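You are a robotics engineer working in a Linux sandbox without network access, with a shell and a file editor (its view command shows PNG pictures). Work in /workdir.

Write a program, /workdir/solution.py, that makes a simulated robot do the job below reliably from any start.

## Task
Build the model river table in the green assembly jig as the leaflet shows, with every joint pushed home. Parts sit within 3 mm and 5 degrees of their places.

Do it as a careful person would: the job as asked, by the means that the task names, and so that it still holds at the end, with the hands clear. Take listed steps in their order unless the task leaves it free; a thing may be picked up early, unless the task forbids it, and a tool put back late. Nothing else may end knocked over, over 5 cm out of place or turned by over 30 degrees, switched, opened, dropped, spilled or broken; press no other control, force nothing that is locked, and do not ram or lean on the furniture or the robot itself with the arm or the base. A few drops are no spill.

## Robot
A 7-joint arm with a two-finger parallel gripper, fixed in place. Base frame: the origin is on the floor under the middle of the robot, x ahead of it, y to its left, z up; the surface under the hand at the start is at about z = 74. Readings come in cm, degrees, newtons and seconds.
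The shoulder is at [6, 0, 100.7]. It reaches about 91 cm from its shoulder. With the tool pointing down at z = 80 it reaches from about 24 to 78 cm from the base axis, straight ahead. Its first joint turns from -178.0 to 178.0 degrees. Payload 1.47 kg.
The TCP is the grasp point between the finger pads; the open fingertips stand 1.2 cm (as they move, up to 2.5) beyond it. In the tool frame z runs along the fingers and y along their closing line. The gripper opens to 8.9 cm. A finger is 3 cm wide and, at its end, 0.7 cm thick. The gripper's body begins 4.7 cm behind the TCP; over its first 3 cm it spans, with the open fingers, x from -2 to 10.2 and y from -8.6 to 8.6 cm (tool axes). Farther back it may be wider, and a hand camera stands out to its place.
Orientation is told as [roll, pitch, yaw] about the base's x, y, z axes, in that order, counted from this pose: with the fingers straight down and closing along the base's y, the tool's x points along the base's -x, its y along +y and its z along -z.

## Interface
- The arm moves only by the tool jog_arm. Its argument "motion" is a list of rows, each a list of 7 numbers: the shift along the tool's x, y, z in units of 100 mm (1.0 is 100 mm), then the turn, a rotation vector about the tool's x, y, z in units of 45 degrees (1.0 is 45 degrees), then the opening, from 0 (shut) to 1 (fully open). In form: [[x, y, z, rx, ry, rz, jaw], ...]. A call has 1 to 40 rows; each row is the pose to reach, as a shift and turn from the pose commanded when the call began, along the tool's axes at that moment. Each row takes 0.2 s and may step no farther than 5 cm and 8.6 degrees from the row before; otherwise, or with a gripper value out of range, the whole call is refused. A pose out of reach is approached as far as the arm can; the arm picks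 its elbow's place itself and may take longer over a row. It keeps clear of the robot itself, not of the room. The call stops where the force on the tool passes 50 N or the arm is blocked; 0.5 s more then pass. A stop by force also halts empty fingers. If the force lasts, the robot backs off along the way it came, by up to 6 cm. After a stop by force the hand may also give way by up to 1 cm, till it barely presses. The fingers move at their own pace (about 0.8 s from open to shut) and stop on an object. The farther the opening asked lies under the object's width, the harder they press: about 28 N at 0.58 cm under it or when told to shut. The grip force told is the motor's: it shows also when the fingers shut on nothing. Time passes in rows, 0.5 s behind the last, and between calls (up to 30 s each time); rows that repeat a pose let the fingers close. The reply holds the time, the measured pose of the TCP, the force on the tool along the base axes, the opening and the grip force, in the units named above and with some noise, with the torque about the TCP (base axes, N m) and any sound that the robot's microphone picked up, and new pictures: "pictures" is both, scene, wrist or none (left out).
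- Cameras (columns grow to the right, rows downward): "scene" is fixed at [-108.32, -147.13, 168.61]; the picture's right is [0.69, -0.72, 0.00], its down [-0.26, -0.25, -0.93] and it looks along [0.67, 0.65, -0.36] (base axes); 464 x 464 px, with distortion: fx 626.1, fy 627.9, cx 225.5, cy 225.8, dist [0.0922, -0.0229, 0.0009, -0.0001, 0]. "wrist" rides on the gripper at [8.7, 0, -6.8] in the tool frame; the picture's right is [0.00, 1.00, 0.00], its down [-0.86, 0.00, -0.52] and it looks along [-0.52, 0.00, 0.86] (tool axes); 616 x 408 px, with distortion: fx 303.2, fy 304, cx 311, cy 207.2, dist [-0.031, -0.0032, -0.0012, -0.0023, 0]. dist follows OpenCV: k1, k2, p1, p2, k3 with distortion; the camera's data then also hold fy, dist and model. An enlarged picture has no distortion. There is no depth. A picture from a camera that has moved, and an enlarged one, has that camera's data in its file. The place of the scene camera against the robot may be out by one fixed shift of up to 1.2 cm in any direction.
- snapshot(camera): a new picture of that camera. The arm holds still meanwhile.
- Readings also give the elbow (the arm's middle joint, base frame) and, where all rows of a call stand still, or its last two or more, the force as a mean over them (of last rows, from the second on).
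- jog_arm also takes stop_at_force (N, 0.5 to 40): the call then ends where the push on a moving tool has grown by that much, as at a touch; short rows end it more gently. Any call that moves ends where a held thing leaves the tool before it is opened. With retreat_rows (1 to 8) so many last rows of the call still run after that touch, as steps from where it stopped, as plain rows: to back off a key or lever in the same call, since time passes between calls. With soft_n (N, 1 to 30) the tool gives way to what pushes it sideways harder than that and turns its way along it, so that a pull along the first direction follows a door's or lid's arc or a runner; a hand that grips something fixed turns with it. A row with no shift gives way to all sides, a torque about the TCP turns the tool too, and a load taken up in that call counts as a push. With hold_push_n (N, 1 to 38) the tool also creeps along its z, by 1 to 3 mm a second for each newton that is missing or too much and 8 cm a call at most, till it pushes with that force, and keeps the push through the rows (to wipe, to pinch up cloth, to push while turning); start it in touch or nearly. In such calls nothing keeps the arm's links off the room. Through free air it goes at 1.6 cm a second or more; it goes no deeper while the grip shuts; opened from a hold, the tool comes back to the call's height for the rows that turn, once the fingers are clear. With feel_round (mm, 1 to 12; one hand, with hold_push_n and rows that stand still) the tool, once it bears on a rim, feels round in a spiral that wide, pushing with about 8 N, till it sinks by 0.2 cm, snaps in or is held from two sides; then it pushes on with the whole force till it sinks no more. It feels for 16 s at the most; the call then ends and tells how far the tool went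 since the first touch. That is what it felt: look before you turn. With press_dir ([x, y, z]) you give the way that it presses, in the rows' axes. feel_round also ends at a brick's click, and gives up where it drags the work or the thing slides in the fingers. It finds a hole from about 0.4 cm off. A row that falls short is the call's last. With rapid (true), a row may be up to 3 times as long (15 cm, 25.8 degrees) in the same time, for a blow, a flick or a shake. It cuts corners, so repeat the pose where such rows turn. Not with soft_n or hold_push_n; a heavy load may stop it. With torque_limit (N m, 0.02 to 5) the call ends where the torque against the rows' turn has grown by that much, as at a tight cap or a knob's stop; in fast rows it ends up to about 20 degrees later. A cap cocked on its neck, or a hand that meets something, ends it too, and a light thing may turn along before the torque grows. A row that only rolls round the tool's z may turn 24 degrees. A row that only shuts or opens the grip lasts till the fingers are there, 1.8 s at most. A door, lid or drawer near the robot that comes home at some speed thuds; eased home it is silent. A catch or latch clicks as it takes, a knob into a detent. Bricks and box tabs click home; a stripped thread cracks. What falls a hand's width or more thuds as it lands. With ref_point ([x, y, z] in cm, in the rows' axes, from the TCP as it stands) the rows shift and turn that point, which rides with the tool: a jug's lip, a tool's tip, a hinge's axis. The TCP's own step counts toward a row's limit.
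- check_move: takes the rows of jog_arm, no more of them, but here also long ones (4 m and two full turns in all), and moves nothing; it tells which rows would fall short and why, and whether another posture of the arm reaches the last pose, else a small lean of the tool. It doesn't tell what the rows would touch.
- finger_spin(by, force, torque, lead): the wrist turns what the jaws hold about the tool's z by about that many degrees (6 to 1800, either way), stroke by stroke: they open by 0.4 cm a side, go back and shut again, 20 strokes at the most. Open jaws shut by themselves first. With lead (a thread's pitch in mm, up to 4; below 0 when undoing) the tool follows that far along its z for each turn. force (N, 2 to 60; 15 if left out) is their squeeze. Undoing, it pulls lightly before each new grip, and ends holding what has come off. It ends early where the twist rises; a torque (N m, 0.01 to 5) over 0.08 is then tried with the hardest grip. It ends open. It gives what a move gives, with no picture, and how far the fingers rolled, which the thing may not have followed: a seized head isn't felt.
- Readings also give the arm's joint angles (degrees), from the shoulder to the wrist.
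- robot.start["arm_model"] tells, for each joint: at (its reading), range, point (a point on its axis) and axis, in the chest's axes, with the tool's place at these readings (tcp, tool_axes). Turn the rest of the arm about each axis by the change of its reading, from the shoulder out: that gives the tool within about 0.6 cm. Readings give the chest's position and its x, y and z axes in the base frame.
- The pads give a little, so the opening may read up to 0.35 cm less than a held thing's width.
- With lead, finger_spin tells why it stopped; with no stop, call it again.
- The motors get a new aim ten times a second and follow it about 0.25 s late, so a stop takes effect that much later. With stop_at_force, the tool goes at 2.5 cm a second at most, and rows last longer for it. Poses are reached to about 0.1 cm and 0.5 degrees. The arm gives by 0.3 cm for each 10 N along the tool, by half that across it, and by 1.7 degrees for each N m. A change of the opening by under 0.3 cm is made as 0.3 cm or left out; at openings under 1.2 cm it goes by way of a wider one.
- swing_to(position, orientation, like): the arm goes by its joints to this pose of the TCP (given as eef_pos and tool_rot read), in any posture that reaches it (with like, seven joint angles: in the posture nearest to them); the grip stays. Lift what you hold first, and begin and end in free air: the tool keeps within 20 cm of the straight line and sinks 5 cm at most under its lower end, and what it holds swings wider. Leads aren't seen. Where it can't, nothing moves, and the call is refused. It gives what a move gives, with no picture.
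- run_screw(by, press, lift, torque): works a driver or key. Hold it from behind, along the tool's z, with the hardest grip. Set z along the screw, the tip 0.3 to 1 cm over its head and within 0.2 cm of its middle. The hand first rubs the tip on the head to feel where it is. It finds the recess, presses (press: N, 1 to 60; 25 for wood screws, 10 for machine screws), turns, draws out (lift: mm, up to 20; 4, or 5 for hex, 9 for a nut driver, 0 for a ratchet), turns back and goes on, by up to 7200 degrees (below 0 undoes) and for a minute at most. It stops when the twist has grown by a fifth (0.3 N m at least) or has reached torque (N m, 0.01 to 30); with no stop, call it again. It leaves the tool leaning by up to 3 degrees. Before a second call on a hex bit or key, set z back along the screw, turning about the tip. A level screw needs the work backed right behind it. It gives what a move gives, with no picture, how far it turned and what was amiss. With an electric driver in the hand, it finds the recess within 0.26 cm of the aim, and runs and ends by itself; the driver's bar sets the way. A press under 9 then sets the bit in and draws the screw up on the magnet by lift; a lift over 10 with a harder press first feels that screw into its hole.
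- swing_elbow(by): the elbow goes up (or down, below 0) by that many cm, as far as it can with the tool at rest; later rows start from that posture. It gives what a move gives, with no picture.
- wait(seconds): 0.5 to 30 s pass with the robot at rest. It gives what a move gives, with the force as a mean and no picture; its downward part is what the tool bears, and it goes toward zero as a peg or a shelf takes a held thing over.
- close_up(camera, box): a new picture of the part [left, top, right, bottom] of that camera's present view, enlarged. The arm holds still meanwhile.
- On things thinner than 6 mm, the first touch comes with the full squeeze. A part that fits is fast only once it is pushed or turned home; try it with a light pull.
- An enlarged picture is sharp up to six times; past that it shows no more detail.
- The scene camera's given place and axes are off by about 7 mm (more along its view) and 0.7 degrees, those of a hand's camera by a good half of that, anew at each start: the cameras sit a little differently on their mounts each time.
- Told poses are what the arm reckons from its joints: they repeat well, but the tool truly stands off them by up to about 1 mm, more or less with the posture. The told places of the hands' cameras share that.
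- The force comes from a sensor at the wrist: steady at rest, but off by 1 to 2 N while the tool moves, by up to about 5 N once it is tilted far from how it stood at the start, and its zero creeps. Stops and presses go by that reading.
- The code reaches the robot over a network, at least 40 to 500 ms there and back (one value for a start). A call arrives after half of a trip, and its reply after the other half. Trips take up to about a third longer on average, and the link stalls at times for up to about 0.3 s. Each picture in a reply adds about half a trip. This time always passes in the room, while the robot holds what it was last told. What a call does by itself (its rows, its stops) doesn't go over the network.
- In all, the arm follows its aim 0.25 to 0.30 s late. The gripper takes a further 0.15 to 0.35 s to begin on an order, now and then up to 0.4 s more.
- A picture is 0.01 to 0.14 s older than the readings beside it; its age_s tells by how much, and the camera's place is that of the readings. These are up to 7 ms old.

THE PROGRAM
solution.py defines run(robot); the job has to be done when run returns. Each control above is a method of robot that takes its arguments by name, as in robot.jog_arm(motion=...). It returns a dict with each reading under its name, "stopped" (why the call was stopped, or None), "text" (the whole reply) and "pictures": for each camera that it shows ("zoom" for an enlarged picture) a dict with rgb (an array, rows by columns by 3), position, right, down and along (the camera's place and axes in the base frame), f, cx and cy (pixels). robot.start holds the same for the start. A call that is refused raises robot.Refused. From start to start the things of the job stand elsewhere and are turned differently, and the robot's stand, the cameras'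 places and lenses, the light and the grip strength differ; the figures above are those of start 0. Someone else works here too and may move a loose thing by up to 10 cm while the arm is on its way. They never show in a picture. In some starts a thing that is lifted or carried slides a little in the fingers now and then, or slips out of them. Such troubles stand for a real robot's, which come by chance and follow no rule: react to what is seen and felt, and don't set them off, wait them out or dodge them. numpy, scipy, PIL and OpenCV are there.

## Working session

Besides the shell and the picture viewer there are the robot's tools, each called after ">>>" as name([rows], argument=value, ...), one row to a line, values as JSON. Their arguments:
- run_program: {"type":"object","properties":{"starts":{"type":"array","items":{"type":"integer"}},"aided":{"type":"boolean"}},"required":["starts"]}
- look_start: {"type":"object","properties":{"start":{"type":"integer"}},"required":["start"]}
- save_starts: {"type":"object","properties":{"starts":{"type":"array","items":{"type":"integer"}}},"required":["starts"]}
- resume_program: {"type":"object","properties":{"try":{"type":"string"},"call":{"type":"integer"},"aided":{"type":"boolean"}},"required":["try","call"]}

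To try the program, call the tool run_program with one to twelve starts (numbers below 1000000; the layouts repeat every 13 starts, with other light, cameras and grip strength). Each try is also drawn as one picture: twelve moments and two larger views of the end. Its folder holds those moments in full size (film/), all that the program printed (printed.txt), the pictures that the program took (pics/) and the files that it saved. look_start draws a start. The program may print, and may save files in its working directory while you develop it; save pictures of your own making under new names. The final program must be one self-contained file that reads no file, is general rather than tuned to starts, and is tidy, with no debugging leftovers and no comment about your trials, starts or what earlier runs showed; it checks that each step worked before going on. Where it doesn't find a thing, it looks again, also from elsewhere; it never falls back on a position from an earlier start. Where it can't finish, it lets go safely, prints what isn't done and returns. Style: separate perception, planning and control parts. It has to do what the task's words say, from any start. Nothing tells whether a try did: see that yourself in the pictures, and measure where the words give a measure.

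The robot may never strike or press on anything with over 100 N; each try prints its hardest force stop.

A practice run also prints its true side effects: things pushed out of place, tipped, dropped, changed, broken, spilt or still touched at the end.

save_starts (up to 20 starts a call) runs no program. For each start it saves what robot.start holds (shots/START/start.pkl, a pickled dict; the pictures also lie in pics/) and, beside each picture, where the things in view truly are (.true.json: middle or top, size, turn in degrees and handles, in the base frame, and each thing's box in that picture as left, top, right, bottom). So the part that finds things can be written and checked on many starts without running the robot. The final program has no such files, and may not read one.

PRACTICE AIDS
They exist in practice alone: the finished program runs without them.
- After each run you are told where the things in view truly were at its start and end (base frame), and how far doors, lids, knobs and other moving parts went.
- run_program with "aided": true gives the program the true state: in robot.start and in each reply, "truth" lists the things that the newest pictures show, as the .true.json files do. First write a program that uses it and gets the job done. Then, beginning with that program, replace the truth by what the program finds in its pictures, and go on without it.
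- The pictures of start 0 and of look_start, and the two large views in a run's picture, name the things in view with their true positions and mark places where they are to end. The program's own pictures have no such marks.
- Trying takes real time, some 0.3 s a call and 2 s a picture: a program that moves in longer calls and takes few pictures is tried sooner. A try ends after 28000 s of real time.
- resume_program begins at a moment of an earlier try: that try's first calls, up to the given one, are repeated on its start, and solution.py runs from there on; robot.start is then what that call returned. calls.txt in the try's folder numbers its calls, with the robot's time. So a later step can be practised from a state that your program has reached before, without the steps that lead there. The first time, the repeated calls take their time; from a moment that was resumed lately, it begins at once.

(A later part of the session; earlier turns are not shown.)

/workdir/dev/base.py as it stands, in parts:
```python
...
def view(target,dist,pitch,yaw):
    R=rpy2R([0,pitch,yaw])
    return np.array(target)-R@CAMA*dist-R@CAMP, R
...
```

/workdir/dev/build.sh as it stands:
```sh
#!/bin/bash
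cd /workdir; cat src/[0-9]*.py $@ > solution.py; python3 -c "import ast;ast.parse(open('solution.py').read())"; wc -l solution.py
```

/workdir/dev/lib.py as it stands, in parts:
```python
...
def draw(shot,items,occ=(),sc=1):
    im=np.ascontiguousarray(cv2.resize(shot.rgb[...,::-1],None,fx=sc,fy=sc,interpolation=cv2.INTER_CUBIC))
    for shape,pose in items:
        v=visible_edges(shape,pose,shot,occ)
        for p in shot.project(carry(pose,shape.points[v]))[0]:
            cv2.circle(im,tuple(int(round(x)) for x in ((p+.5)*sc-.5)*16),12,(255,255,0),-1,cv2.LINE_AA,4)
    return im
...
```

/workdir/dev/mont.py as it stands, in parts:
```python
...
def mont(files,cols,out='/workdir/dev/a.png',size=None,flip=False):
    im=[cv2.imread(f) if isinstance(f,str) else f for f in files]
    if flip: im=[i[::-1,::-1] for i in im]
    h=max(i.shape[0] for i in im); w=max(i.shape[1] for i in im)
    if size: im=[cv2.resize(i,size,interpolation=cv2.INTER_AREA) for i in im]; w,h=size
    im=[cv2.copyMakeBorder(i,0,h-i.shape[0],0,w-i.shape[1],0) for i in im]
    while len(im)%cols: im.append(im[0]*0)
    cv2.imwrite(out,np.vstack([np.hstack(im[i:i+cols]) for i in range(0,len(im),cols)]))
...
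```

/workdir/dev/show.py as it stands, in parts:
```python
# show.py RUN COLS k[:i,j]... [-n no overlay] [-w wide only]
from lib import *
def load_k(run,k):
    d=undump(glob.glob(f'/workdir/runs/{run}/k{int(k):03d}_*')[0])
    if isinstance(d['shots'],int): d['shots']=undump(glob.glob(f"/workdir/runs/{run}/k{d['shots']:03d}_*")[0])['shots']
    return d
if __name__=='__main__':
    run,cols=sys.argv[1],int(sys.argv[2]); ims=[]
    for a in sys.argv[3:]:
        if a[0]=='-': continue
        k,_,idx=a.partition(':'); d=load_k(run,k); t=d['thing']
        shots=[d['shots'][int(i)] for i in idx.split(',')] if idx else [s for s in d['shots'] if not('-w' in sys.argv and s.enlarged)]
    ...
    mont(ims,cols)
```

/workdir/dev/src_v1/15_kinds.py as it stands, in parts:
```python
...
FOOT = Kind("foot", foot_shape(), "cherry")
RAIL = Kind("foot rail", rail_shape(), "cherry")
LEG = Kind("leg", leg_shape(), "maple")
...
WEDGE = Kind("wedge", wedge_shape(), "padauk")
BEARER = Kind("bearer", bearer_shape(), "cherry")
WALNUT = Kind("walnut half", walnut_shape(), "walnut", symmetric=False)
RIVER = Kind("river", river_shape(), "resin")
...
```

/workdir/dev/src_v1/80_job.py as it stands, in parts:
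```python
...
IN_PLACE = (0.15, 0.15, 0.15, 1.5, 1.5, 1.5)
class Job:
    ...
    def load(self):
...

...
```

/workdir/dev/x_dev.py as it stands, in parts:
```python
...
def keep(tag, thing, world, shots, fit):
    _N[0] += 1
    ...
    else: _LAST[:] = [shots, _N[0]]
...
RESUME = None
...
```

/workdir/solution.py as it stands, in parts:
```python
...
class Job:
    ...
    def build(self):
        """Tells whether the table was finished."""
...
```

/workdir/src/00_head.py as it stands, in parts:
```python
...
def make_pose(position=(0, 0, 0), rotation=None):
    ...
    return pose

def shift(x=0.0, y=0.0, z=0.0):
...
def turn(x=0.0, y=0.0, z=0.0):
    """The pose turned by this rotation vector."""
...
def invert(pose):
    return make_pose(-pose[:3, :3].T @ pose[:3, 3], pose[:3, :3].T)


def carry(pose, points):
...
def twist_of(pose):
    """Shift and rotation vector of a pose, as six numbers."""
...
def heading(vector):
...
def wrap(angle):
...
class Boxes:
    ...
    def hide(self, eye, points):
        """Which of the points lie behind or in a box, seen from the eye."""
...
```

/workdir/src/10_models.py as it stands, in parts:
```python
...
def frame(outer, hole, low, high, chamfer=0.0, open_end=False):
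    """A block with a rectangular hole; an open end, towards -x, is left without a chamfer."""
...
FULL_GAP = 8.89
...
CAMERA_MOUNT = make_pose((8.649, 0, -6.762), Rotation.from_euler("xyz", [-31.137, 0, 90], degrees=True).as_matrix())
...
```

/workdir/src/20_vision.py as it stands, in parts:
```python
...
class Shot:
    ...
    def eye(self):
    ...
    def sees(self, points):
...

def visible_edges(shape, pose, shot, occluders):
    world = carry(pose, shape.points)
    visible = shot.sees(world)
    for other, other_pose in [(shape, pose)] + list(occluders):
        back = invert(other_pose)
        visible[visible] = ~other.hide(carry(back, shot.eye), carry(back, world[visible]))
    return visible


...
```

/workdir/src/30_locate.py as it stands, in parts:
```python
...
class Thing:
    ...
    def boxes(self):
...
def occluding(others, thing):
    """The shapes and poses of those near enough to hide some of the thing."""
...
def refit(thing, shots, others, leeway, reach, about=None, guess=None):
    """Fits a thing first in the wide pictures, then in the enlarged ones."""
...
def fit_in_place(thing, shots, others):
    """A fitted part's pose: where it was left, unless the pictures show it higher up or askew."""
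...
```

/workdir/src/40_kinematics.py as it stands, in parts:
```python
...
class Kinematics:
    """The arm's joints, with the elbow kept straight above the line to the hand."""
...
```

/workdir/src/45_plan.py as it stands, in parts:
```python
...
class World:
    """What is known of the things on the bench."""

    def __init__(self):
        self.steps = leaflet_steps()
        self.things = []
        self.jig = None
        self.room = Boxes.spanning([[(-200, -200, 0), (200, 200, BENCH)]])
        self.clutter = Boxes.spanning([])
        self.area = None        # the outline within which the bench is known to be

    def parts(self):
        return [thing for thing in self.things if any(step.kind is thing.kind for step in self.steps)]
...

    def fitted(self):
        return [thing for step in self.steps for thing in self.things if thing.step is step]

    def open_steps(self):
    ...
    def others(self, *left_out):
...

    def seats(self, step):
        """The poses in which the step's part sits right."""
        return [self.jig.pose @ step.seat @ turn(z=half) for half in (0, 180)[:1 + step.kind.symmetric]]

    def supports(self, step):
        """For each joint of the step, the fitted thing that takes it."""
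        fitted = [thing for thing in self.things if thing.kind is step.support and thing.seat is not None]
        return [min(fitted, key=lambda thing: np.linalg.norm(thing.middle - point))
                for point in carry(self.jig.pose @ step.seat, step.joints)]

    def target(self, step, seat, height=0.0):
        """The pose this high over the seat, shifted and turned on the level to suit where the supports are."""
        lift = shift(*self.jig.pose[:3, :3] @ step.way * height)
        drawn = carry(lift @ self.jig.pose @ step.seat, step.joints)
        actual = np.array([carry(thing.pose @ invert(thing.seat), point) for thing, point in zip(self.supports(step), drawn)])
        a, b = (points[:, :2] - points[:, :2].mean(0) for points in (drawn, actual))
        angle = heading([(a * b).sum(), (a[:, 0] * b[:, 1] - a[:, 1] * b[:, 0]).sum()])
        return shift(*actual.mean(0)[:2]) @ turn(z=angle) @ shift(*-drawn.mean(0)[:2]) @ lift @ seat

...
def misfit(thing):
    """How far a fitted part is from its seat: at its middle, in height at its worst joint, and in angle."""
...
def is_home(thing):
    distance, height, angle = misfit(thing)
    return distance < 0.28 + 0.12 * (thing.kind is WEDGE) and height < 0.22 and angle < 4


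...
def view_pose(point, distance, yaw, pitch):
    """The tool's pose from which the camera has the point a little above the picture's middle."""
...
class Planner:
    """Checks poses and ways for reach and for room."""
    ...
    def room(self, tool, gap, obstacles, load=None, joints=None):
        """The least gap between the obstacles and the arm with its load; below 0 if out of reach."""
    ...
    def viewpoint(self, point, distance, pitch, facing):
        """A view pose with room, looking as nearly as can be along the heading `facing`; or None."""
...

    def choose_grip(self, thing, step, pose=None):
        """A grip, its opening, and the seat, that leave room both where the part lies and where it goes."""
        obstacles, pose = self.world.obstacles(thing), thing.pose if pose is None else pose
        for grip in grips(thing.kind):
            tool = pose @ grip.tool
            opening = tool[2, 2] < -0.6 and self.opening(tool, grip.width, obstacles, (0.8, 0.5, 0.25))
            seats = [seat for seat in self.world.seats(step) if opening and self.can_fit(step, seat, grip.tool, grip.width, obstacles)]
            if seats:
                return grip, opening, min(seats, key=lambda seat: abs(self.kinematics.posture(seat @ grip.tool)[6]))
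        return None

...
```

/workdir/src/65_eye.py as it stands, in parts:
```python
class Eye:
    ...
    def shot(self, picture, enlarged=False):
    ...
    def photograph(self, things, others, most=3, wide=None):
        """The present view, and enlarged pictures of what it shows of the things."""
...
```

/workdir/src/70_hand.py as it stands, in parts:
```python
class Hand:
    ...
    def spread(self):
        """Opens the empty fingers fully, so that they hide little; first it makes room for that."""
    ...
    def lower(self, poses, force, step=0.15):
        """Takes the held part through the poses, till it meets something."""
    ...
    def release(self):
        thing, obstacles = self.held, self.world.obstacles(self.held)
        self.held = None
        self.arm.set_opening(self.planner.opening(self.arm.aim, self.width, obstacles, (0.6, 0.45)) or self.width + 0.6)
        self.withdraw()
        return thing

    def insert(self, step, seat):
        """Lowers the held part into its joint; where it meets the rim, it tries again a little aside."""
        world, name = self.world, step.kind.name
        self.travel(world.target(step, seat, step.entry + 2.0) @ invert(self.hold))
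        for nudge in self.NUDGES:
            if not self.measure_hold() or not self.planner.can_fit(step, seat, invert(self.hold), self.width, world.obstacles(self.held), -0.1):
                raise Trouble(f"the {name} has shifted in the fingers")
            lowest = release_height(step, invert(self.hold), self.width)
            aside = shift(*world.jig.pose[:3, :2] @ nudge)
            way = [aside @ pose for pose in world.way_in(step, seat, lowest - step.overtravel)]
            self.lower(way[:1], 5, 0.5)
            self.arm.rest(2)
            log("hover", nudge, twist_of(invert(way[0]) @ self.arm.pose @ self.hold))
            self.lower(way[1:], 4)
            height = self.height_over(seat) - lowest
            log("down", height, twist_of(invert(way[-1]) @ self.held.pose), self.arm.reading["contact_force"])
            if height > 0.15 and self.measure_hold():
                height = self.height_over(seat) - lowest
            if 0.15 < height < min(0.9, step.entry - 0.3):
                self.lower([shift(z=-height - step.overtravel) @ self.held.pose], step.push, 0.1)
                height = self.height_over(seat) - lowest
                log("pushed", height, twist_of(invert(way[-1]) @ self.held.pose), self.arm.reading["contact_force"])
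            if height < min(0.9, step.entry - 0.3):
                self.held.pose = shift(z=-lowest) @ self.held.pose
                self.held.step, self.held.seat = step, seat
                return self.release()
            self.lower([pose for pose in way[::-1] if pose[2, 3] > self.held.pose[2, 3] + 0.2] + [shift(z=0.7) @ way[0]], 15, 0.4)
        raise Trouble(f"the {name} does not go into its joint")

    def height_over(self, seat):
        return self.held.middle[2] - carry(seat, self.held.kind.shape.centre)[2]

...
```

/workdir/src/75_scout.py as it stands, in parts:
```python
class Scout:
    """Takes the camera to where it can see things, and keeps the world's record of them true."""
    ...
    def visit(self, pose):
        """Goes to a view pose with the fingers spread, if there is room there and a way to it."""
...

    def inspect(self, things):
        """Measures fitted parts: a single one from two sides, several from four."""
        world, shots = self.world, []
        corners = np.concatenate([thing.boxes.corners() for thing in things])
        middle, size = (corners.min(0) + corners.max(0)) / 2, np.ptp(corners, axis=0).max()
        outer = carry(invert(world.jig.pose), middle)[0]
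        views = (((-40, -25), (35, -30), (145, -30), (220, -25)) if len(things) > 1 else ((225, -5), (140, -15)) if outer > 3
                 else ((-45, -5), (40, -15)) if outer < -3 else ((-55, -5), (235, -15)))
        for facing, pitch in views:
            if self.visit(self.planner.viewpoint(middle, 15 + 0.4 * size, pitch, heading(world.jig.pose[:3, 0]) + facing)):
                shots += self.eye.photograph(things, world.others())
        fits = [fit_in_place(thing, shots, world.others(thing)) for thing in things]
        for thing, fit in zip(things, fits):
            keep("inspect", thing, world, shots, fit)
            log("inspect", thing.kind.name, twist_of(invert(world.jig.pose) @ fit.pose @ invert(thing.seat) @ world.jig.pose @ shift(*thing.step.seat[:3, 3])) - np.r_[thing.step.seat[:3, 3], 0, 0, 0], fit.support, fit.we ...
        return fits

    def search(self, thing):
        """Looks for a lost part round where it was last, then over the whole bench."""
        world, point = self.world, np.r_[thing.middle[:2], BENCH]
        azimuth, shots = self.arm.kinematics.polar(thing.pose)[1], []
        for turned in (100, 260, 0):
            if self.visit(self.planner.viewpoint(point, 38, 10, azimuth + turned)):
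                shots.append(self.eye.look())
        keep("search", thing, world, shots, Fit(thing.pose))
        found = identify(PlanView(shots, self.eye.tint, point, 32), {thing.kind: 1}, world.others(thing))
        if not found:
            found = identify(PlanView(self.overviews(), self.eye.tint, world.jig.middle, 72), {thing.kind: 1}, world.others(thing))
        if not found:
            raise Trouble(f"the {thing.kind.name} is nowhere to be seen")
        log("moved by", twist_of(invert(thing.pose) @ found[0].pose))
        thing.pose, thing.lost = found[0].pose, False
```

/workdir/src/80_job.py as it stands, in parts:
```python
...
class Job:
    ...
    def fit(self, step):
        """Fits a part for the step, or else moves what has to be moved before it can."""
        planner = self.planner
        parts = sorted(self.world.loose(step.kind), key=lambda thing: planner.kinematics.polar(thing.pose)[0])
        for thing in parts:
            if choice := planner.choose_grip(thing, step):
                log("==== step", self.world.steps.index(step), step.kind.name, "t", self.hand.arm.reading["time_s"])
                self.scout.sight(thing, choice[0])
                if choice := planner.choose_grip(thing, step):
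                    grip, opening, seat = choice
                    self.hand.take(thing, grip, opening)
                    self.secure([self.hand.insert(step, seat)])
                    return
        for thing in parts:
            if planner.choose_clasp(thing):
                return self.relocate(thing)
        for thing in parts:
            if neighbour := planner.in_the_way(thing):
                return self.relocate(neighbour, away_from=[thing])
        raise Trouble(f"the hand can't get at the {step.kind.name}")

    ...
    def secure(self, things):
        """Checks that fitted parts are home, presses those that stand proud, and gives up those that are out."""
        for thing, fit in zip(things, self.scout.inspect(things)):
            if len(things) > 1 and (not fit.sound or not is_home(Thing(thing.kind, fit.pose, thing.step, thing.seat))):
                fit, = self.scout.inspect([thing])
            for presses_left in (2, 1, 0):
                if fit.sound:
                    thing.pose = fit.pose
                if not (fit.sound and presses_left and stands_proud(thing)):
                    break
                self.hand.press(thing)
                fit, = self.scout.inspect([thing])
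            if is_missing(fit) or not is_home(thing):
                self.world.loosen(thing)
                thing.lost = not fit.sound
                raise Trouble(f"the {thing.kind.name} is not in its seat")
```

View /workdir/dev/b.png

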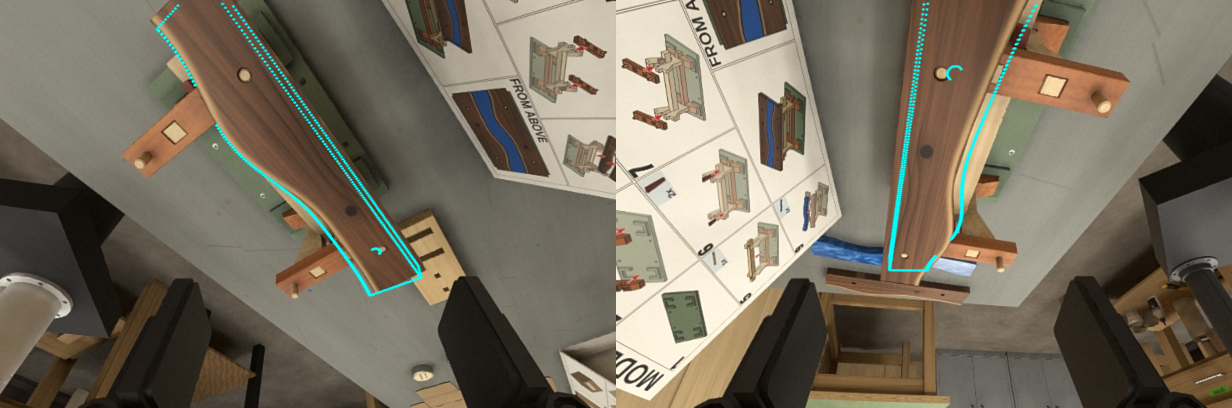

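View /workdir/dev/c.png

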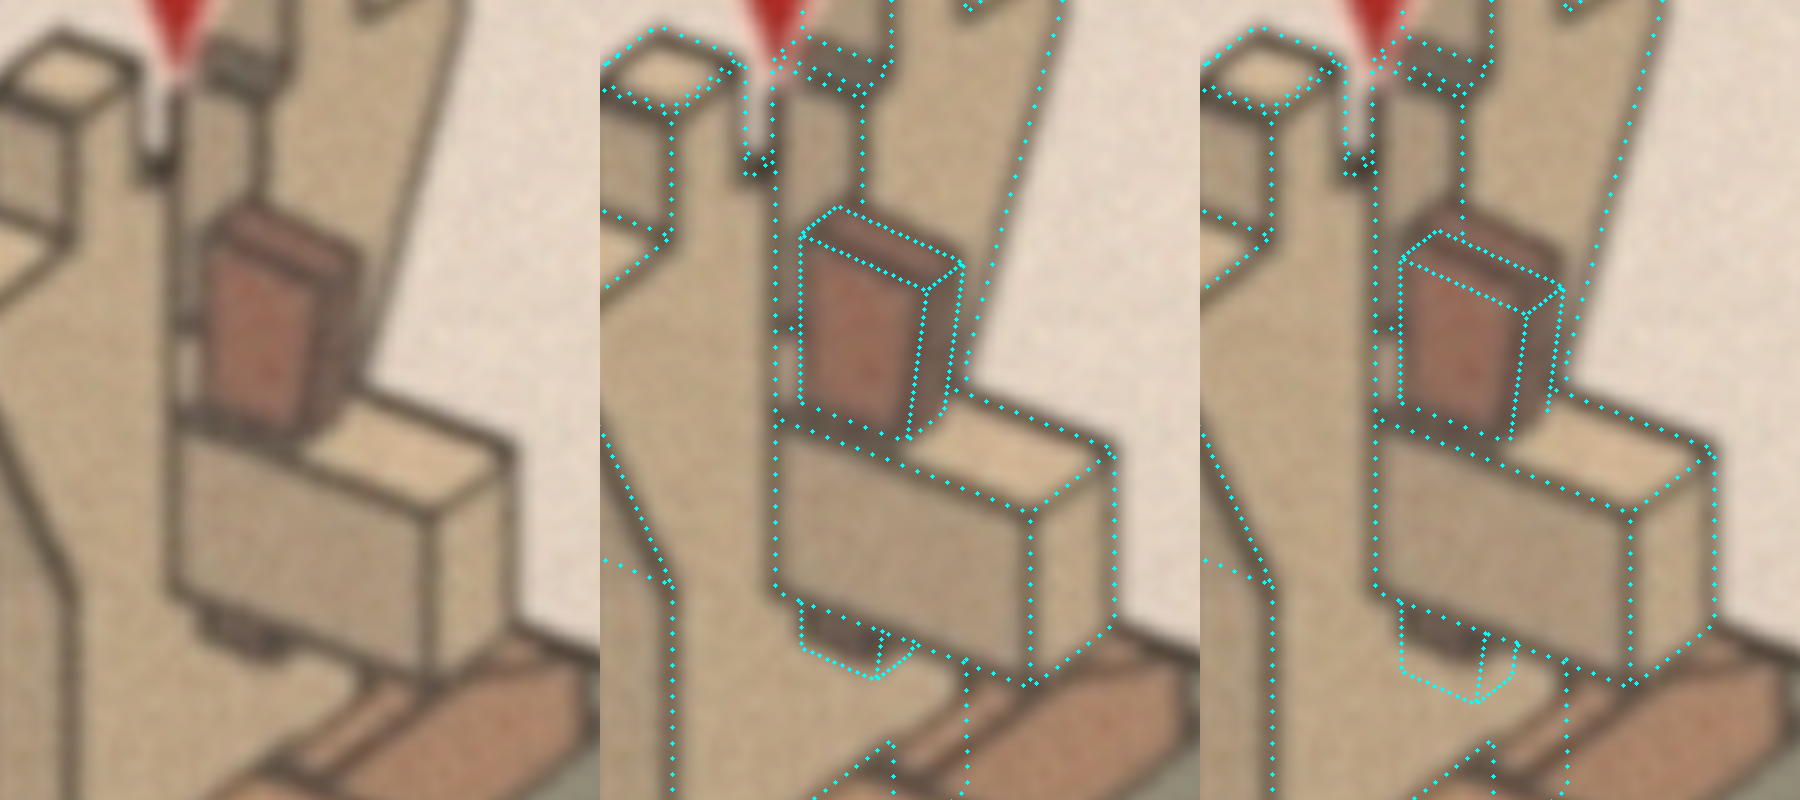

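View /workdir/dev/a.png

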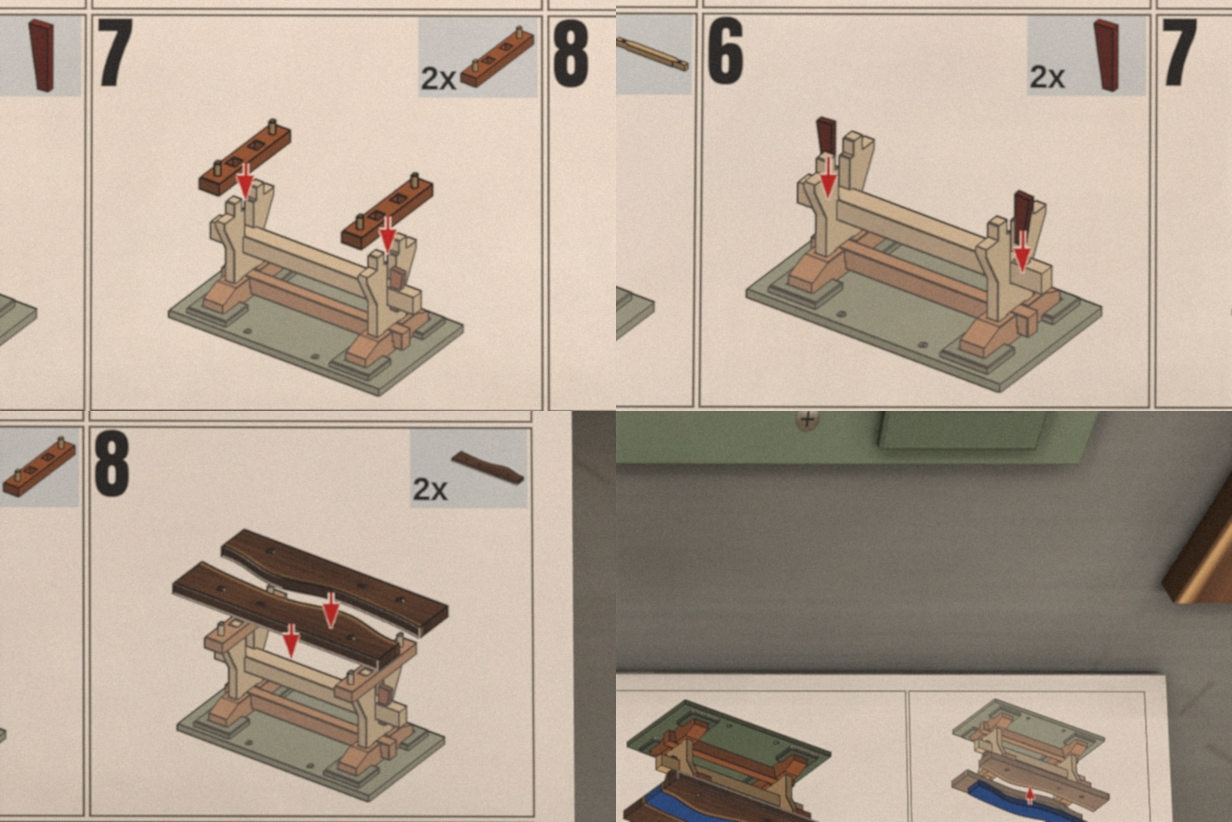

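```bash
cd /workdir; grep -n -i "wedge" runs/016_start5/printed.txt | cut -c1-170| head -30; ls runs/016_start5 | grep -i wedge; python3 - <<'E'
import json,glob
f=sorted(glob.glob('shots/5/pics/*wrist*.true.json'))+sorted(glob.glob('shots/5/pics/*scene*.true.json'))
for x in f:
    for t in json.load(open(x)) if isinstance(json.load(open(x)),list) else json.load(open(x))['things']:
        if 'wedge' in t['name']: print(t)
E
```

```text
99:==== step 6 wedge t 616.5
100:[k34] sight wedge [0.16 0.02 0.01 0.09 0.17 0.62] 0.96 0.88
101:at grip wedge 1.6 2.3 True [-0.02 -0.   -0.03 -0.02  0.    0.21] 0.73 0.61 [-0.01  0.01 -0.02  0.06  0.03  0.08]
107:[k37] inspect wedge [-0.05  0.1  -0.17  0.29 -0.33 -0.31] 0.64 0.48 22.5
109:==== step 7 wedge t 678.8
110:[k38] sight wedge [ 0.14 -0.01  0.    0.13  0.16  0.57] 0.97 0.87
111:at grip wedge 3.0 2.3 True [-0.03  0.03  0.01 -0.01  0.12 -0.07] 0.88 0.65 [-0.01  0.01 -0.03  0.17  0.04  0.48]
127:[k45] inspect wedge [ 0.08  0.09 -0.15  0.66 -0.02 -0.31] 0.58 0.42 22.3
155:[k60] inspect wedge [-0.15  0.11 -0.27  0.22 -0.24 -0.11] 0.63 0.41 26.1
156:[k61] inspect wedge [ 0.01  0.14 -0.18  1.02  0.27 -0.71] 0.62 0.24 24.5
k034_sight_wedge.pkl
k035_hold_wedge.pkl
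k036_hold_wedge.pkl
k037_inspect_wedge.pkl
k038_sight_wedge.pkl
k039_hold_wedge.pkl
k040_hold_wedge.pkl
k041_hold_wedge.pkl
k042_hold_wedge.pkl
k043_hold_wedge.pkl
k044_hold_wedge.pkl
k045_inspect_wedge.pkl
k060_inspect_wedge.pkl
k061_inspect_wedge.pkl
{'name': 'tusk wedge', 'centre': [76.4, 19.8, 77.4], 'size': [1.7, 0.7, 5.2], 'yaw': -46.0, 'tilt': 0, 'foot_top_z': [74.8, 80.0]}
{'name': 'tusk wedge', 'centre': [79.4, 16.7, 77.4], 'size': [1.7, 0.7, 5.2], 'yaw': -46.0, 'tilt': 0, 'foot_top_z': [74.8, 80.0], 'box': [191, 382, 204, 406]}
{'name': 'tusk wedge', 'centre': [76.4, 19.8, 77.4], 'size': [1.7, 0.7, 5.2], 'yaw': -46.0, 'tilt': 0, 'foot_top_z': [74.8, 80.0], 'box': [319, 280, 327, 305]}
{'name': 'tusk wedge', 'centre': [79.4, 16.7, 77.4], 'size': [1.7, 0.7, 5.2], 'yaw': -46.0, 'tilt': 0, 'foot_top_z': [74.8, 80.0], 'box': [331, 290, 340, 315]}
```

```bash
cd /workdir/dev; sed -n 99,128p ../runs/016_start5/printed.txt | cut -c1-170; python3 - <<'E'
from show import *
ims=[]
for k in (35,37,45):
    d=load_k('016_start5',k); t=d['thing']
    for s in d['shots']:
        if s.enlarged: ims.append(draw(s,[]))
print(len(ims)); mont(ims[:6],3)
E
```

```text
==== step 6 wedge t 616.5
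[k34] sight wedge [0.16 0.02 0.01 0.09 0.17 0.62] 0.96 0.88
at grip wedge 1.6 2.3 True [-0.02 -0.   -0.03 -0.02  0.    0.21] 0.73 0.61 [-0.01  0.01 -0.02  0.06  0.03  0.08]
shut 0.72 0.7 28.8 [0.1, -0.1, 0.2]
[k35] hold [-0.02 -0.01 -0.01 -0.01 -0.01 -0.09] 0.85 0.57
[k36] hold [-0.01 -0.01 -0.   -0.02 -0.01 -0.1 ] 0.82 0.52
hover (0, 0) [-0.07 -0.01  0.01 -0.01  0.05  0.18]
down -0.05 [-0.03  0.02  0.05 -0.01  0.05  0.18] [0.7, 0.1, 0.5]
[k37] inspect wedge [-0.05  0.1  -0.17  0.29 -0.33 -0.31] 0.64 0.48 22.5
[c491]
==== step 7 wedge t 678.8
[k38] sight wedge [ 0.14 -0.01  0.    0.13  0.16  0.57] 0.97 0.87
at grip wedge 3.0 2.3 True [-0.03  0.03  0.01 -0.01  0.12 -0.07] 0.88 0.65 [-0.01  0.01 -0.03  0.17  0.04  0.48]
shut 0.72 0.7 27.8 [-0.1, -0.3, 0.0]
[k39] hold [-0.03  0.01 -0.01 -0.05 -0.02 -0.13] 0.9 0.6
[k40] hold [-0.01 -0.   -0.01 -0.02 -0.01 -0.13] 0.87 0.57
hover (0, 0) [-0.01 -0.03  0.08 -0.14  0.18  0.07]
stopped: stopped in row 11: the force on the tool changed by as much as was asked; the commanded pose now lies on the row's line, as far along as the tool got 3.33 0.24 [
down 3.21 [-0.1   0.1   3.33 -0.14  0.08  0.07] [-0.1, -0.7, 0.3]
[k41] hold [ 0.   -0.   -0.    0.01  0.01 -0.12] 0.91 0.89
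[k42] hold [-0.01  0.   -0.   -0.03 -0.01 -0.1 ] 0.88 0.57
hover (0, 0) [ 0.01  0.01 -0.02 -0.18  0.18  0.28]
stopped: stopped in row 12: the force on the tool changed by as much as was asked; the commanded pose now lies on the row's line, as far along as the tool got 3.31 0.31 [
down 3.2 [-0.1   0.06  3.31  0.28  0.08  0.11] [0.0, -0.4, -0.1]
[k43] hold [ 0.   -0.    0.    0.02  0.   -0.11] 0.94 0.93
[k44] hold [-0.05  0.01  0.05 -0.04 -0.52 -0.08] 0.97 0.93
hover (0.1, 0) [ 0.01 -0.04 -0.01 -0.06  0.17 -0.17]
down -0.12 [-0.03  0.   -0.02 -0.06  0.17 -0.17] [-0.2, 0.0, 0.5]
[k45] inspect wedge [ 0.08  0.09 -0.15  0.66 -0.02 -0.31] 0.58 0.42 22.3
[c550]
5
```

View /workdir/dev/a.png

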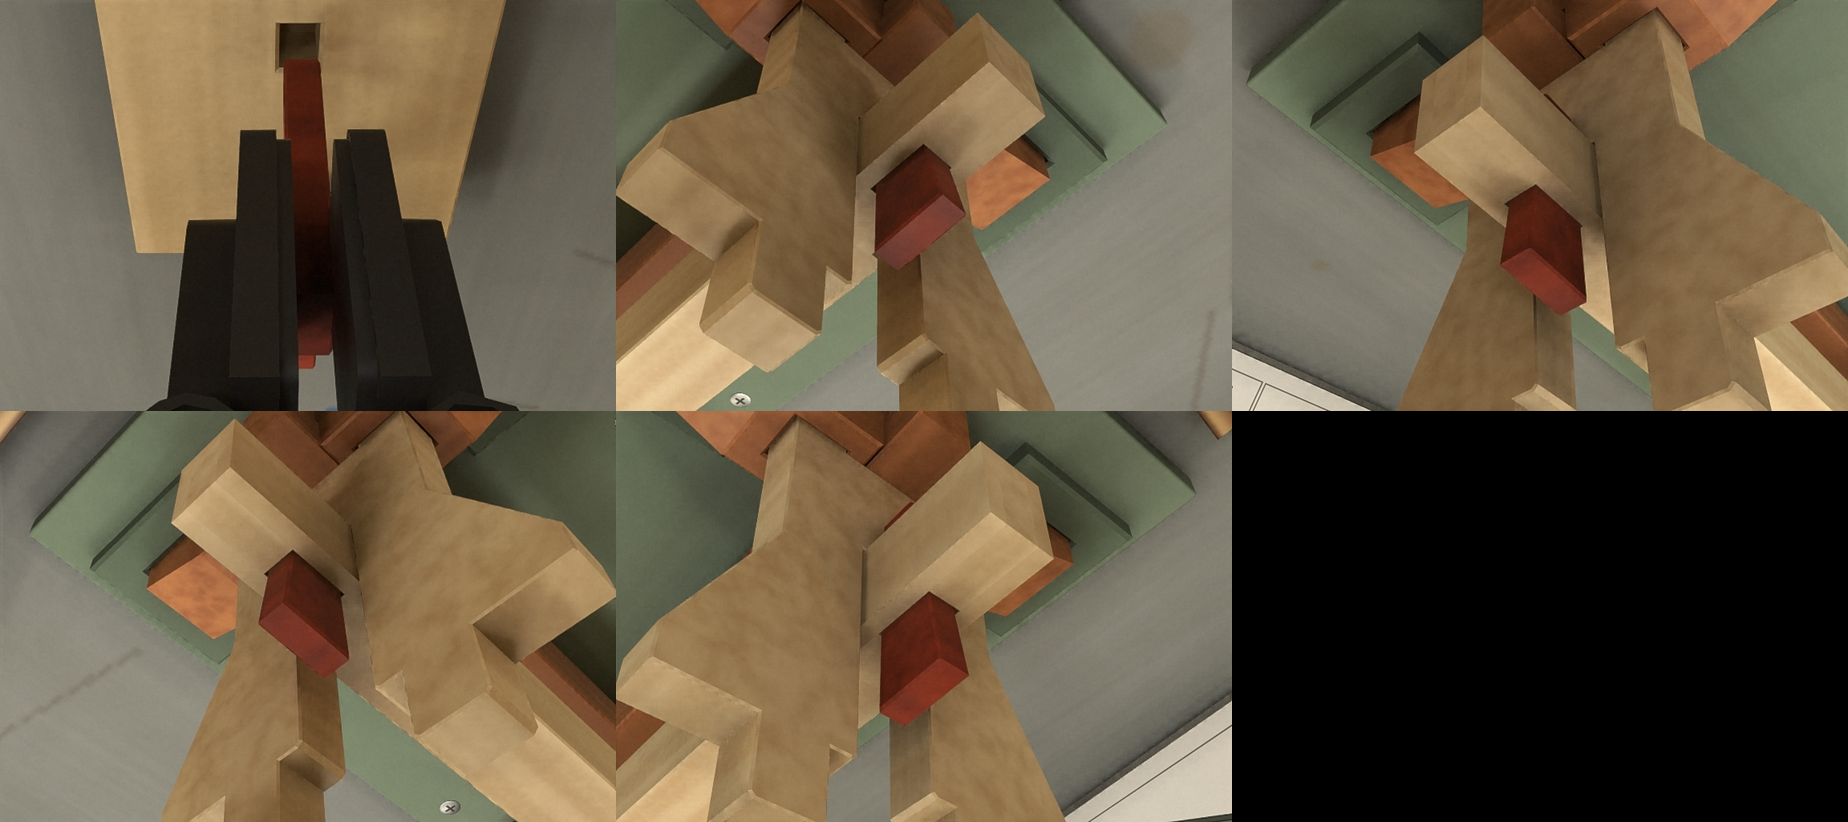

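```bash
cd /workdir; python3 - <<'E'
import re
def sub(f,a,b,n=1):
    s=open(f).read(); assert s.count(a)>=1,(f,a); assert n!=1 or s.count(a)==1,(f,a,s.count(a)); open(f,'w').write(s.replace(a,b))
sub('src/00_head.py','''    return make_pose(-pose[:3, :3].T @ pose[:3, 3], pose[:3, :3].T)''','''    return np.linalg.inv(pose)''')
# visibility
sub('src/20_vision.py','''def visible_edges(shape, pose, shot, occluders):
    world = carry(pose, shape.points)
    visible = shot.sees(world)
    for other, other_pose in [(shape, pose)] + list(occluders):
        back = invert(other_pose)
        visible[visible] = ~other.hide(carry(back, shot.eye), carry(back, world[visible]))
    return visible
''','''def in_sight(eye, points, occluders):
    """Which of the points none of the (shape, pose) pairs hides from the eye."""
    visible = np.ones(len(points), bool)
    for shape, pose in occluders:
        back = invert(pose)
        visible[visible] = ~shape.hide(carry(back, eye), carry(back, points[visible]))
    return visible


def visible_edges(shape, pose, shot, occluders):
    points = carry(pose, shape.points)
    visible = shot.sees(points)
    visible[visible] = in_sight(shot.eye, points[visible], [(shape, pose)] + list(occluders))
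    return visible
''')
P='src/45_plan.py'
sub(P,'''    """What is known of the things on the bench."""

''','''    """What is known of the things on the bench."""
    lean = 0.0                  # of the trestle about the jig's x; one walnut half alone tips it in its feet

''')
sub(P,'''    def fitted(self):
        return [thing for step in self.steps for thing in self.things if thing.step is step]
''','''    def fitted(self, *kinds):
        """The fitted parts, or those of these kinds, in the leaflet's order."""
        return [thing for step in self.steps for thing in self.things if thing.step is step and thing.kind in (kinds or [thing.kind])]
''')
sub(P,'''    def seats(self, step):
        """The poses in which the step's part sits right."""
        return [self.jig.pose @ step.seat @ turn(z=half) for half in (0, 180)[:1 + step.kind.symmetric]]
''','''    def frame(self, step):
        """The jig's frame, tipped with the trestle if the step's part goes along with that."""
        pivot = shift(0, -np.sign(self.lean), 1)
        return self.jig.pose @ pivot @ turn(x=0 if step.kind in (FOOT, RAIL) else self.lean) @ invert(pivot)

    def set_lean(self, lean):
        frames = [(thing, self.frame(thing.step)) for thing in self.fitted()]
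        self.lean = lean
        for thing, before in frames:
            change = self.frame(thing.step) @ invert(before)
            thing.pose, thing.seat = change @ thing.pose, change @ thing.seat

    def seats(self, step):
        """The poses in which the step's part sits right."""
        return [self.frame(step) @ step.seat @ turn(z=half) for half in (0, 180)[:1 + step.kind.symmetric]]
''')
sub(P,'for point in carry(self.jig.pose @ step.seat, step.joints)]','for point in carry(self.frame(step) @ step.seat, step.joints)]')
sub(P,'''        lift = shift(*self.jig.pose[:3, :3] @ step.way * height)
        drawn = carry(lift @ self.jig.pose @ step.seat, step.joints)''','''        lift = shift(*self.frame(step)[:3, :3] @ step.way * height)
        drawn = carry(lift @ self.frame(step) @ step.seat, step.joints)''')
sub(P,'''    return distance < 0.28 + 0.12 * (thing.kind is WEDGE) and height < 0.22 and angle < 4
''','''    return distance < 0.35 + 0.15 * (thing.kind is WEDGE) and height < 0.25 and angle < 5


def shows_home(fit, thing):
    return fit.sound and is_home(Thing(thing.kind, fit.pose, thing.step, thing.seat))
''')
sub(P,'''    def choose_grip(self, thing, step, pose=None):''','''    def best_views(self, thing, count):
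        """View poses from different sides, from which most of a part's edges can be seen."""
        shape, obstacles, views = thing.kind.shape, self.world.obstacles(), []
        points, occluders = carry(thing.pose, shape.points[::3]), [(shape, thing.pose)] + occluding(self.world.others(), thing)
        for facing, pitch in itertools.product(range(0, 360, 20), (5, -12, -27, -42)):
            poses = (view_pose(thing.middle, distance + 0.4 * shape.size.max(), facing, pitch) for distance in (15, 21))
            pose = next((pose for pose in poses if self.room(pose, FULL_GAP, obstacles) > 1.5), None)
            if pose is not None:
                views.append((in_sight((pose @ CAMERA_MOUNT)[:3, 3], points, occluders).sum(), facing, pose))
        chosen = {}
        for _, facing, pose in sorted(views, key=lambda view: -view[0]):
            if len(chosen) < count and all(abs(wrap(facing - other)) > 55 for other in chosen):
                chosen[facing] = pose
        return list(chosen.values())

    def choose_grip(self, thing, step, pose=None):''')
H='src/70_hand.py'
sub(H,'(0.6, 0.45)) or self.width + 0.6)','(0.9, 0.6, 0.45)) or self.width + 0.6)')
sub(H,'''                self.held.step, self.held.seat = step, seat
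                return self.release()
''','''                self.held.step, self.held.seat = step, seat
                if world.lean and len(world.fitted(WALNUT)) == 2:
                    world.set_lean(0.0)
                    self.lower([self.held.pose], 6, 0.1)
                    log("righted", self.arm.reading["contact_force"])
                return self.release()
''')
S='src/75_scout.py'
s=open(S).read()
a=s.index('    def inspect(self, things):'); b=s.index('    def search(self, thing):')
s=s[:a]+'''    def photograph(self, things, poses):
        return [shot for pose in poses if self.visit(pose) for shot in self.eye.photograph(things, self.world.others())]

    def inspect(self, things):
        """Measures fitted parts, a single one from two sides, several from four; in doubt it looks again."""
        world = self.world
        corners = np.concatenate([thing.boxes.corners() for thing in things])
        middle, size = (corners.min(0) + corners.max(0)) / 2, np.ptp(corners, axis=0).max()
        outer = carry(invert(world.jig.pose), middle)[0]
        views = (((-40, -25), (35, -30), (145, -30), (220, -25)) if len(things) > 1 else ((225, -5), (140, -15)) if outer > 3
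                 else ((-45, -5), (40, -15)) if outer < -3 else ((-55, -5), (235, -15)))
        shots = self.photograph(things, [self.planner.viewpoint(middle, 15 + 0.4 * size, pitch, heading(world.jig.pose[:3, 0]) + facing)
                                         for facing, pitch in views])
        if world.lean or (world.fitted(WALNUT) and not world.fitted(RIVER)):
            self.measure_lean(shots)
        fits = []
        for thing in things:
            fit, seen = fit_in_place(thing, shots, world.others(thing)), shots
            if not shows_home(fit, thing) or fit.spread[:3].max() > 0.06:
                log("doubt", thing.kind.name, twist_of(invert(thing.seat) @ fit.pose), fit.support, fit.weakest, fit.seen, fit.spread)
                seen = shots + self.photograph([thing], self.planner.best_views(thing, 2))
                fit = fit_in_place(thing, seen, world.others(thing))
            keep("inspect", thing, world, seen, fit)
            log("inspect", thing.kind.name, twist_of(invert(world.jig.pose) @ fit.pose @ invert(thing.seat) @ world.jig.pose @ shift(*(thing.step.seat @ shift(*thing.kind.shape.centre))[:3, 3])) - np.r_[(thing.step.seat @ shift(*thing.kind.shape.centre))[:3, 3], 0, 0, 0], fit.support, fit.weakest, fit.seen, fit.spread[:3].max())
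            fits.append(fit)
        return fits

    def measure_lean(self, shots):
        """Finds from the bearers how far the trestle has tipped."""
        world, bearers, trials = self.world, self.world.fitted(BEARER), []
        for lean in (0, -2, 2, -4, 4):
            world.set_lean(lean)
            fits = [refit(bearer, shots, world.others(bearer), IN_PLACE, 0.4) for bearer in bearers]
            trials.append((sum(fit.support * fit.weakest for fit in fits), fits))
        fits = max(trials, key=lambda trial: trial[0])[1]
        rises = [np.sign(fit.pose[:3, 0] @ world.jig.pose[:3, 1]) * fit.pose[:3, 0] @ world.jig.pose[:3, 2] for fit in fits if fit.sound]
        world.set_lean(np.degrees(np.mean(rises)) if rises and len(world.fitted(WALNUT)) == 1 else 0.0)
        log("lean", world.lean, np.degrees(rises), np.array([trial[0] for trial in trials]))
        for bearer, fit in zip(bearers, fits):
            bearer.pose = fit.pose if fit.sound else bearer.pose

'''+s[b:]
open(S,'w').write(s)
J='src/80_job.py'
sub(J,'''            if len(things) > 1 and (not fit.sound or not is_home(Thing(thing.kind, fit.pose, thing.step, thing.seat))):
                fit, = self.scout.inspect([thing])
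''','')
sub(J,'''                    self.secure([self.hand.insert(step, seat)])
''','''                    self.hand.insert(step, seat)
                    self.secure([thing] + (self.world.fitted(BEARER) if step.kind is WALNUT else []))
''')
E
cd dev; cat > t20.py <<'E'
from show import *
d=load_k('016_start5',67); w=d['world']; shots=d['shots']
class S: pass
s=Scout.__new__(Scout); s.world=w
log=print
import lib; lib.log=print
t=time.time(); s.measure_lean(shots); print(time.time()-t)
th=d['thing']
for b in w.fitted(BEARER,WALNUT,LEG):
    f=fit_in_place(b,shots,w.others(b)); print(b.kind.name, twist_of(invert(b.seat)@f.pose), f.support,f.weakest,f.spread, misfit(Thing(b.kind,f.pose,b.step,b.seat)))
pl=Planner(Kinematics(pickle.load(open('/workdir/shots/5/start.pkl','rb'))),w)
for b in w.fitted(WEDGE,RAIL):
    t=time.time(); v=pl.best_views(b,2); print(time.time()-t,[carry(invert(w.jig.pose),(p@CAMERA_MOUNT)[:3,3]) for p in v])
E
python3 t20.py
```

```text
lean -4.26002862143845 [-4.207 -4.313] [0.284 0.67  0.056 1.    0.044]
1.483600378036499
leg [-0.014  0.038  0.003 -0.321 -0.179 -0.081] 0.7220061 0.45310075884600887 [0.024 0.036 0.037 0.495 0.342 0.575] (np.float64(0.07738357403495437), np.float64(0.010863357729206768), np.float64(0.3768159963228898))
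leg [ 0.016 -0.067  0.025 -0.229  0.613 -0.387] 0.79450035 0.3002162525783668 [0.03  0.079 0.035 0.688 0.321 0.966] (np.float64(0.09269401223717824), np.float64(0.04991012620594404), np.float64(0.7605586411950866))
bearer [ 0.003 -0.074 -0.024  0.295  0.034  0.259] 0.6777289 0.5884073687747321 [0.011 0.009 0.012 0.408 0.224 0.216] (np.float64(0.08600015086033362), np.float64(-0.022554154198374476), np.float64(0.3938996084799021))
bearer [ 0.102 -0.097 -0.013 -0.397 -0.074  0.315] 0.78643495 0.7204252026057891 [0.014 0.008 0.013 0.472 0.235 0.216] (np.float64(0.13312038144303232), np.float64(-0.0025803965159383324), np.float64(0.5122556424397096))
walnut half [-0.188 -0.054 -0.047  0.092 -0.062  0.352] 0.85744333 0.8096938135113146 [0.013 0.004 0.01  0.266 0.059 0.026] (np.float64(0.19695148082039274), np.float64(-0.03663784812931681), np.float64(0.3689927711114444))
0.3125193119049072 [array([-17.534, -17.274,  19.666]), array([  3.847, -14.731,  20.77 ])]
0.2426455020904541 [array([ 16.106, -20.221,  15.437]), array([31.335, -5.067, 15.458])]
0.24940729141235352 [array([-19.903, -18.897,  15.495]), array([-22.561,   8.839,  25.081])]
```

```bash
cd /workdir; sed -i 's/self.lower(\[self.held.pose\], 6, 0.1)/self.lower([self.held.seat], 6, 0.1)/' src/70_hand.py; sed -n 668,674p runs/016_start5/calls.txt | cut -c1-200; cat > dev/mk.sh <<'E'
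#!/bin/bash
# mk.sh [checkpoint]
cd /workdir; dev/build.sh dev/x_state.py dev/x_dev.py
[ -n "$1" ] && sed -i "s#^RESUME = None#RESUME = '/workdir/runs/$1.pkl'#" solution.py
grep -n '^RESUME' solution.py
E
chmod +x dev/mk.sh; dev/mk.sh 016_start5/c0671
```

```text
668 911.8 s close_up
669 912.0 s close_up
670 912.1 s close_up
671 922.6 s jog_arm
672 923.8 s swing_to
673 925.6 s jog_arm
674 926.8 s jog_arm
2017 solution.py
2006:RESUME = '/workdir/runs/016_start5/c0671.pkl'
```

```bash
cd /workdir; head -3 runs/016_start5/calls.txt; sed -n 68,74p runs/016_start5/calls.txt;  sed -n 114,119p runs/016_start5/calls.txt; tail -2 runs/016_start5/calls.txt; wc -l runs/016_start5/calls.txt; grep -n "^\[c" runs/016_start5/printed.txt | head -3
```

```text
1 0.8 s jog_arm
2 1.8 s jog_arm
3 3.2 s jog_arm
68 90.0 s close_up
69 90.1 s close_up
70 90.2 s close_up
71 90.3 s close_up
72 102.2 s jog_arm
73 104.7 s jog_arm
74 106.3 s swing_to
114 152.7 s swing_to
115 153.5 s jog_arm
116 154.7 s jog_arm
117 154.8 s close_up
118 171.2 s jog_arm
119 172.1 s swing_to
852 1238.3 s swing_to
853 1239.5 s jog_arm
853 runs/016_start5/calls.txt
3:[c71]
15:[c117]
23:[c144]
```

```bash
cd /workdir; for c in $(grep "^\[c" runs/016_start5/printed.txt | tr -d '[]c'); do echo "$c: $(sed -n "$((c-1)),$((c+1))p" runs/016_start5/calls.txt | tr '\n' '|')"; done; grep -n -i "refus\|stopped" runs/016_start5/printed.txt | cut -c1-200
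```

```text
71: 70 90.2 s close_up|71 90.3 s close_up|72 102.2 s jog_arm|
117: 116 154.7 s jog_arm|117 154.8 s close_up|118 171.2 s jog_arm|
144: 143 205.8 s jog_arm|144 207.3 s jog_arm|145 219.1 s jog_arm|
176: 175 259.0 s jog_arm|176 260.4 s jog_arm|177 267.7 s jog_arm|
201: 200 303.5 s jog_arm|201 306.2 s jog_arm|202 309.0 s swing_to|
214: 213 320.5 s jog_arm|214 322.1 s jog_arm|215 323.1 s jog_arm|
261: 260 377.5 s close_up|261 380.1 s jog_arm|262 381.0 s swing_to|
310: 309 436.1 s close_up|310 439.3 s jog_arm|311 440.3 s swing_to|
354: 353 488.6 s close_up|354 492.4 s jog_arm|355 493.3 s swing_to|
399: 398 546.8 s close_up|399 552.3 s jog_arm|400 554.7 s jog_arm|
450: 449 616.7 s close_up|450 622.2 s jog_arm|451 623.2 s swing_to|
491: 490 678.9 s close_up|491 684.5 s jog_arm|492 687.3 s jog_arm|
550: 549 762.0 s close_up|550 768.7 s jog_arm|551 771.3 s jog_arm|
597: 596 824.4 s close_up|597 828.2 s jog_arm|598 829.1 s swing_to|
642: 641 880.1 s close_up|642 883.1 s jog_arm|643 884.1 s swing_to|
671: 670 912.1 s close_up|671 922.6 s jog_arm|672 923.8 s swing_to|
719: 718 979.4 s close_up|719 982.5 s jog_arm|720 983.5 s swing_to|
752: 751 1039.0 s jog_arm|752 1044.8 s jog_arm|753 1048.3 s jog_arm|
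786: 785 1105.4 s jog_arm|786 1111.2 s jog_arm|787 1114.6 s jog_arm|
820: 819 1173.1 s jog_arm|820 1179.0 s jog_arm|821 1182.4 s jog_arm|
854: 853 1239.5 s jog_arm|
12:stopped: stopped in row 13: the force on the tool changed by as much as was asked; the commanded pose now lies on the row's line, as far along as the tool got 0.22 0.22 [0.4, 0.2, 0.7] 2.6
31:stopped: stopped in row 12: the force on the tool changed by as much as was asked; the commanded pose now lies on the row's line, as far along as the tool got 0.13 0.22 [-0.3, 0.4, 0.4] 5.6
40:Setback: the robot refused a call: it found no way there; nothing moved.
45:stopped: stopped in row 10: the force on the tool changed by as much as was asked; the commanded pose now lies on the row's line, as far along as the tool got 0.53 0.2 [-0.5, 2.3, 1.2] 2.6
54:stopped: stopped in row 13: the force on the tool changed by as much as was asked; the commanded pose now lies on the row's line, as far along as the tool got 0.19 0.24 [0.0, 0.1, 0.4] 2.6
95:stopped: stopped in row 21: the force on the tool changed by as much as was asked; the commanded pose now lies on the row's line, as far along as the tool got 0.26 0.26 [-0.4, -0.4, 0.2] 2.4
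116:stopped: stopped in row 11: the force on the tool changed by as much as was asked; the commanded pose now lies on the row's line, as far along as the tool got 3.33 0.24 [-0.2, -0.6, 0.8] 0.68
121:stopped: stopped in row 12: the force on the tool changed by as much as was asked; the commanded pose now lies on the row's line, as far along as the tool got 3.31 0.31 [-0.1, -0.7, 1.0] 0.68
```

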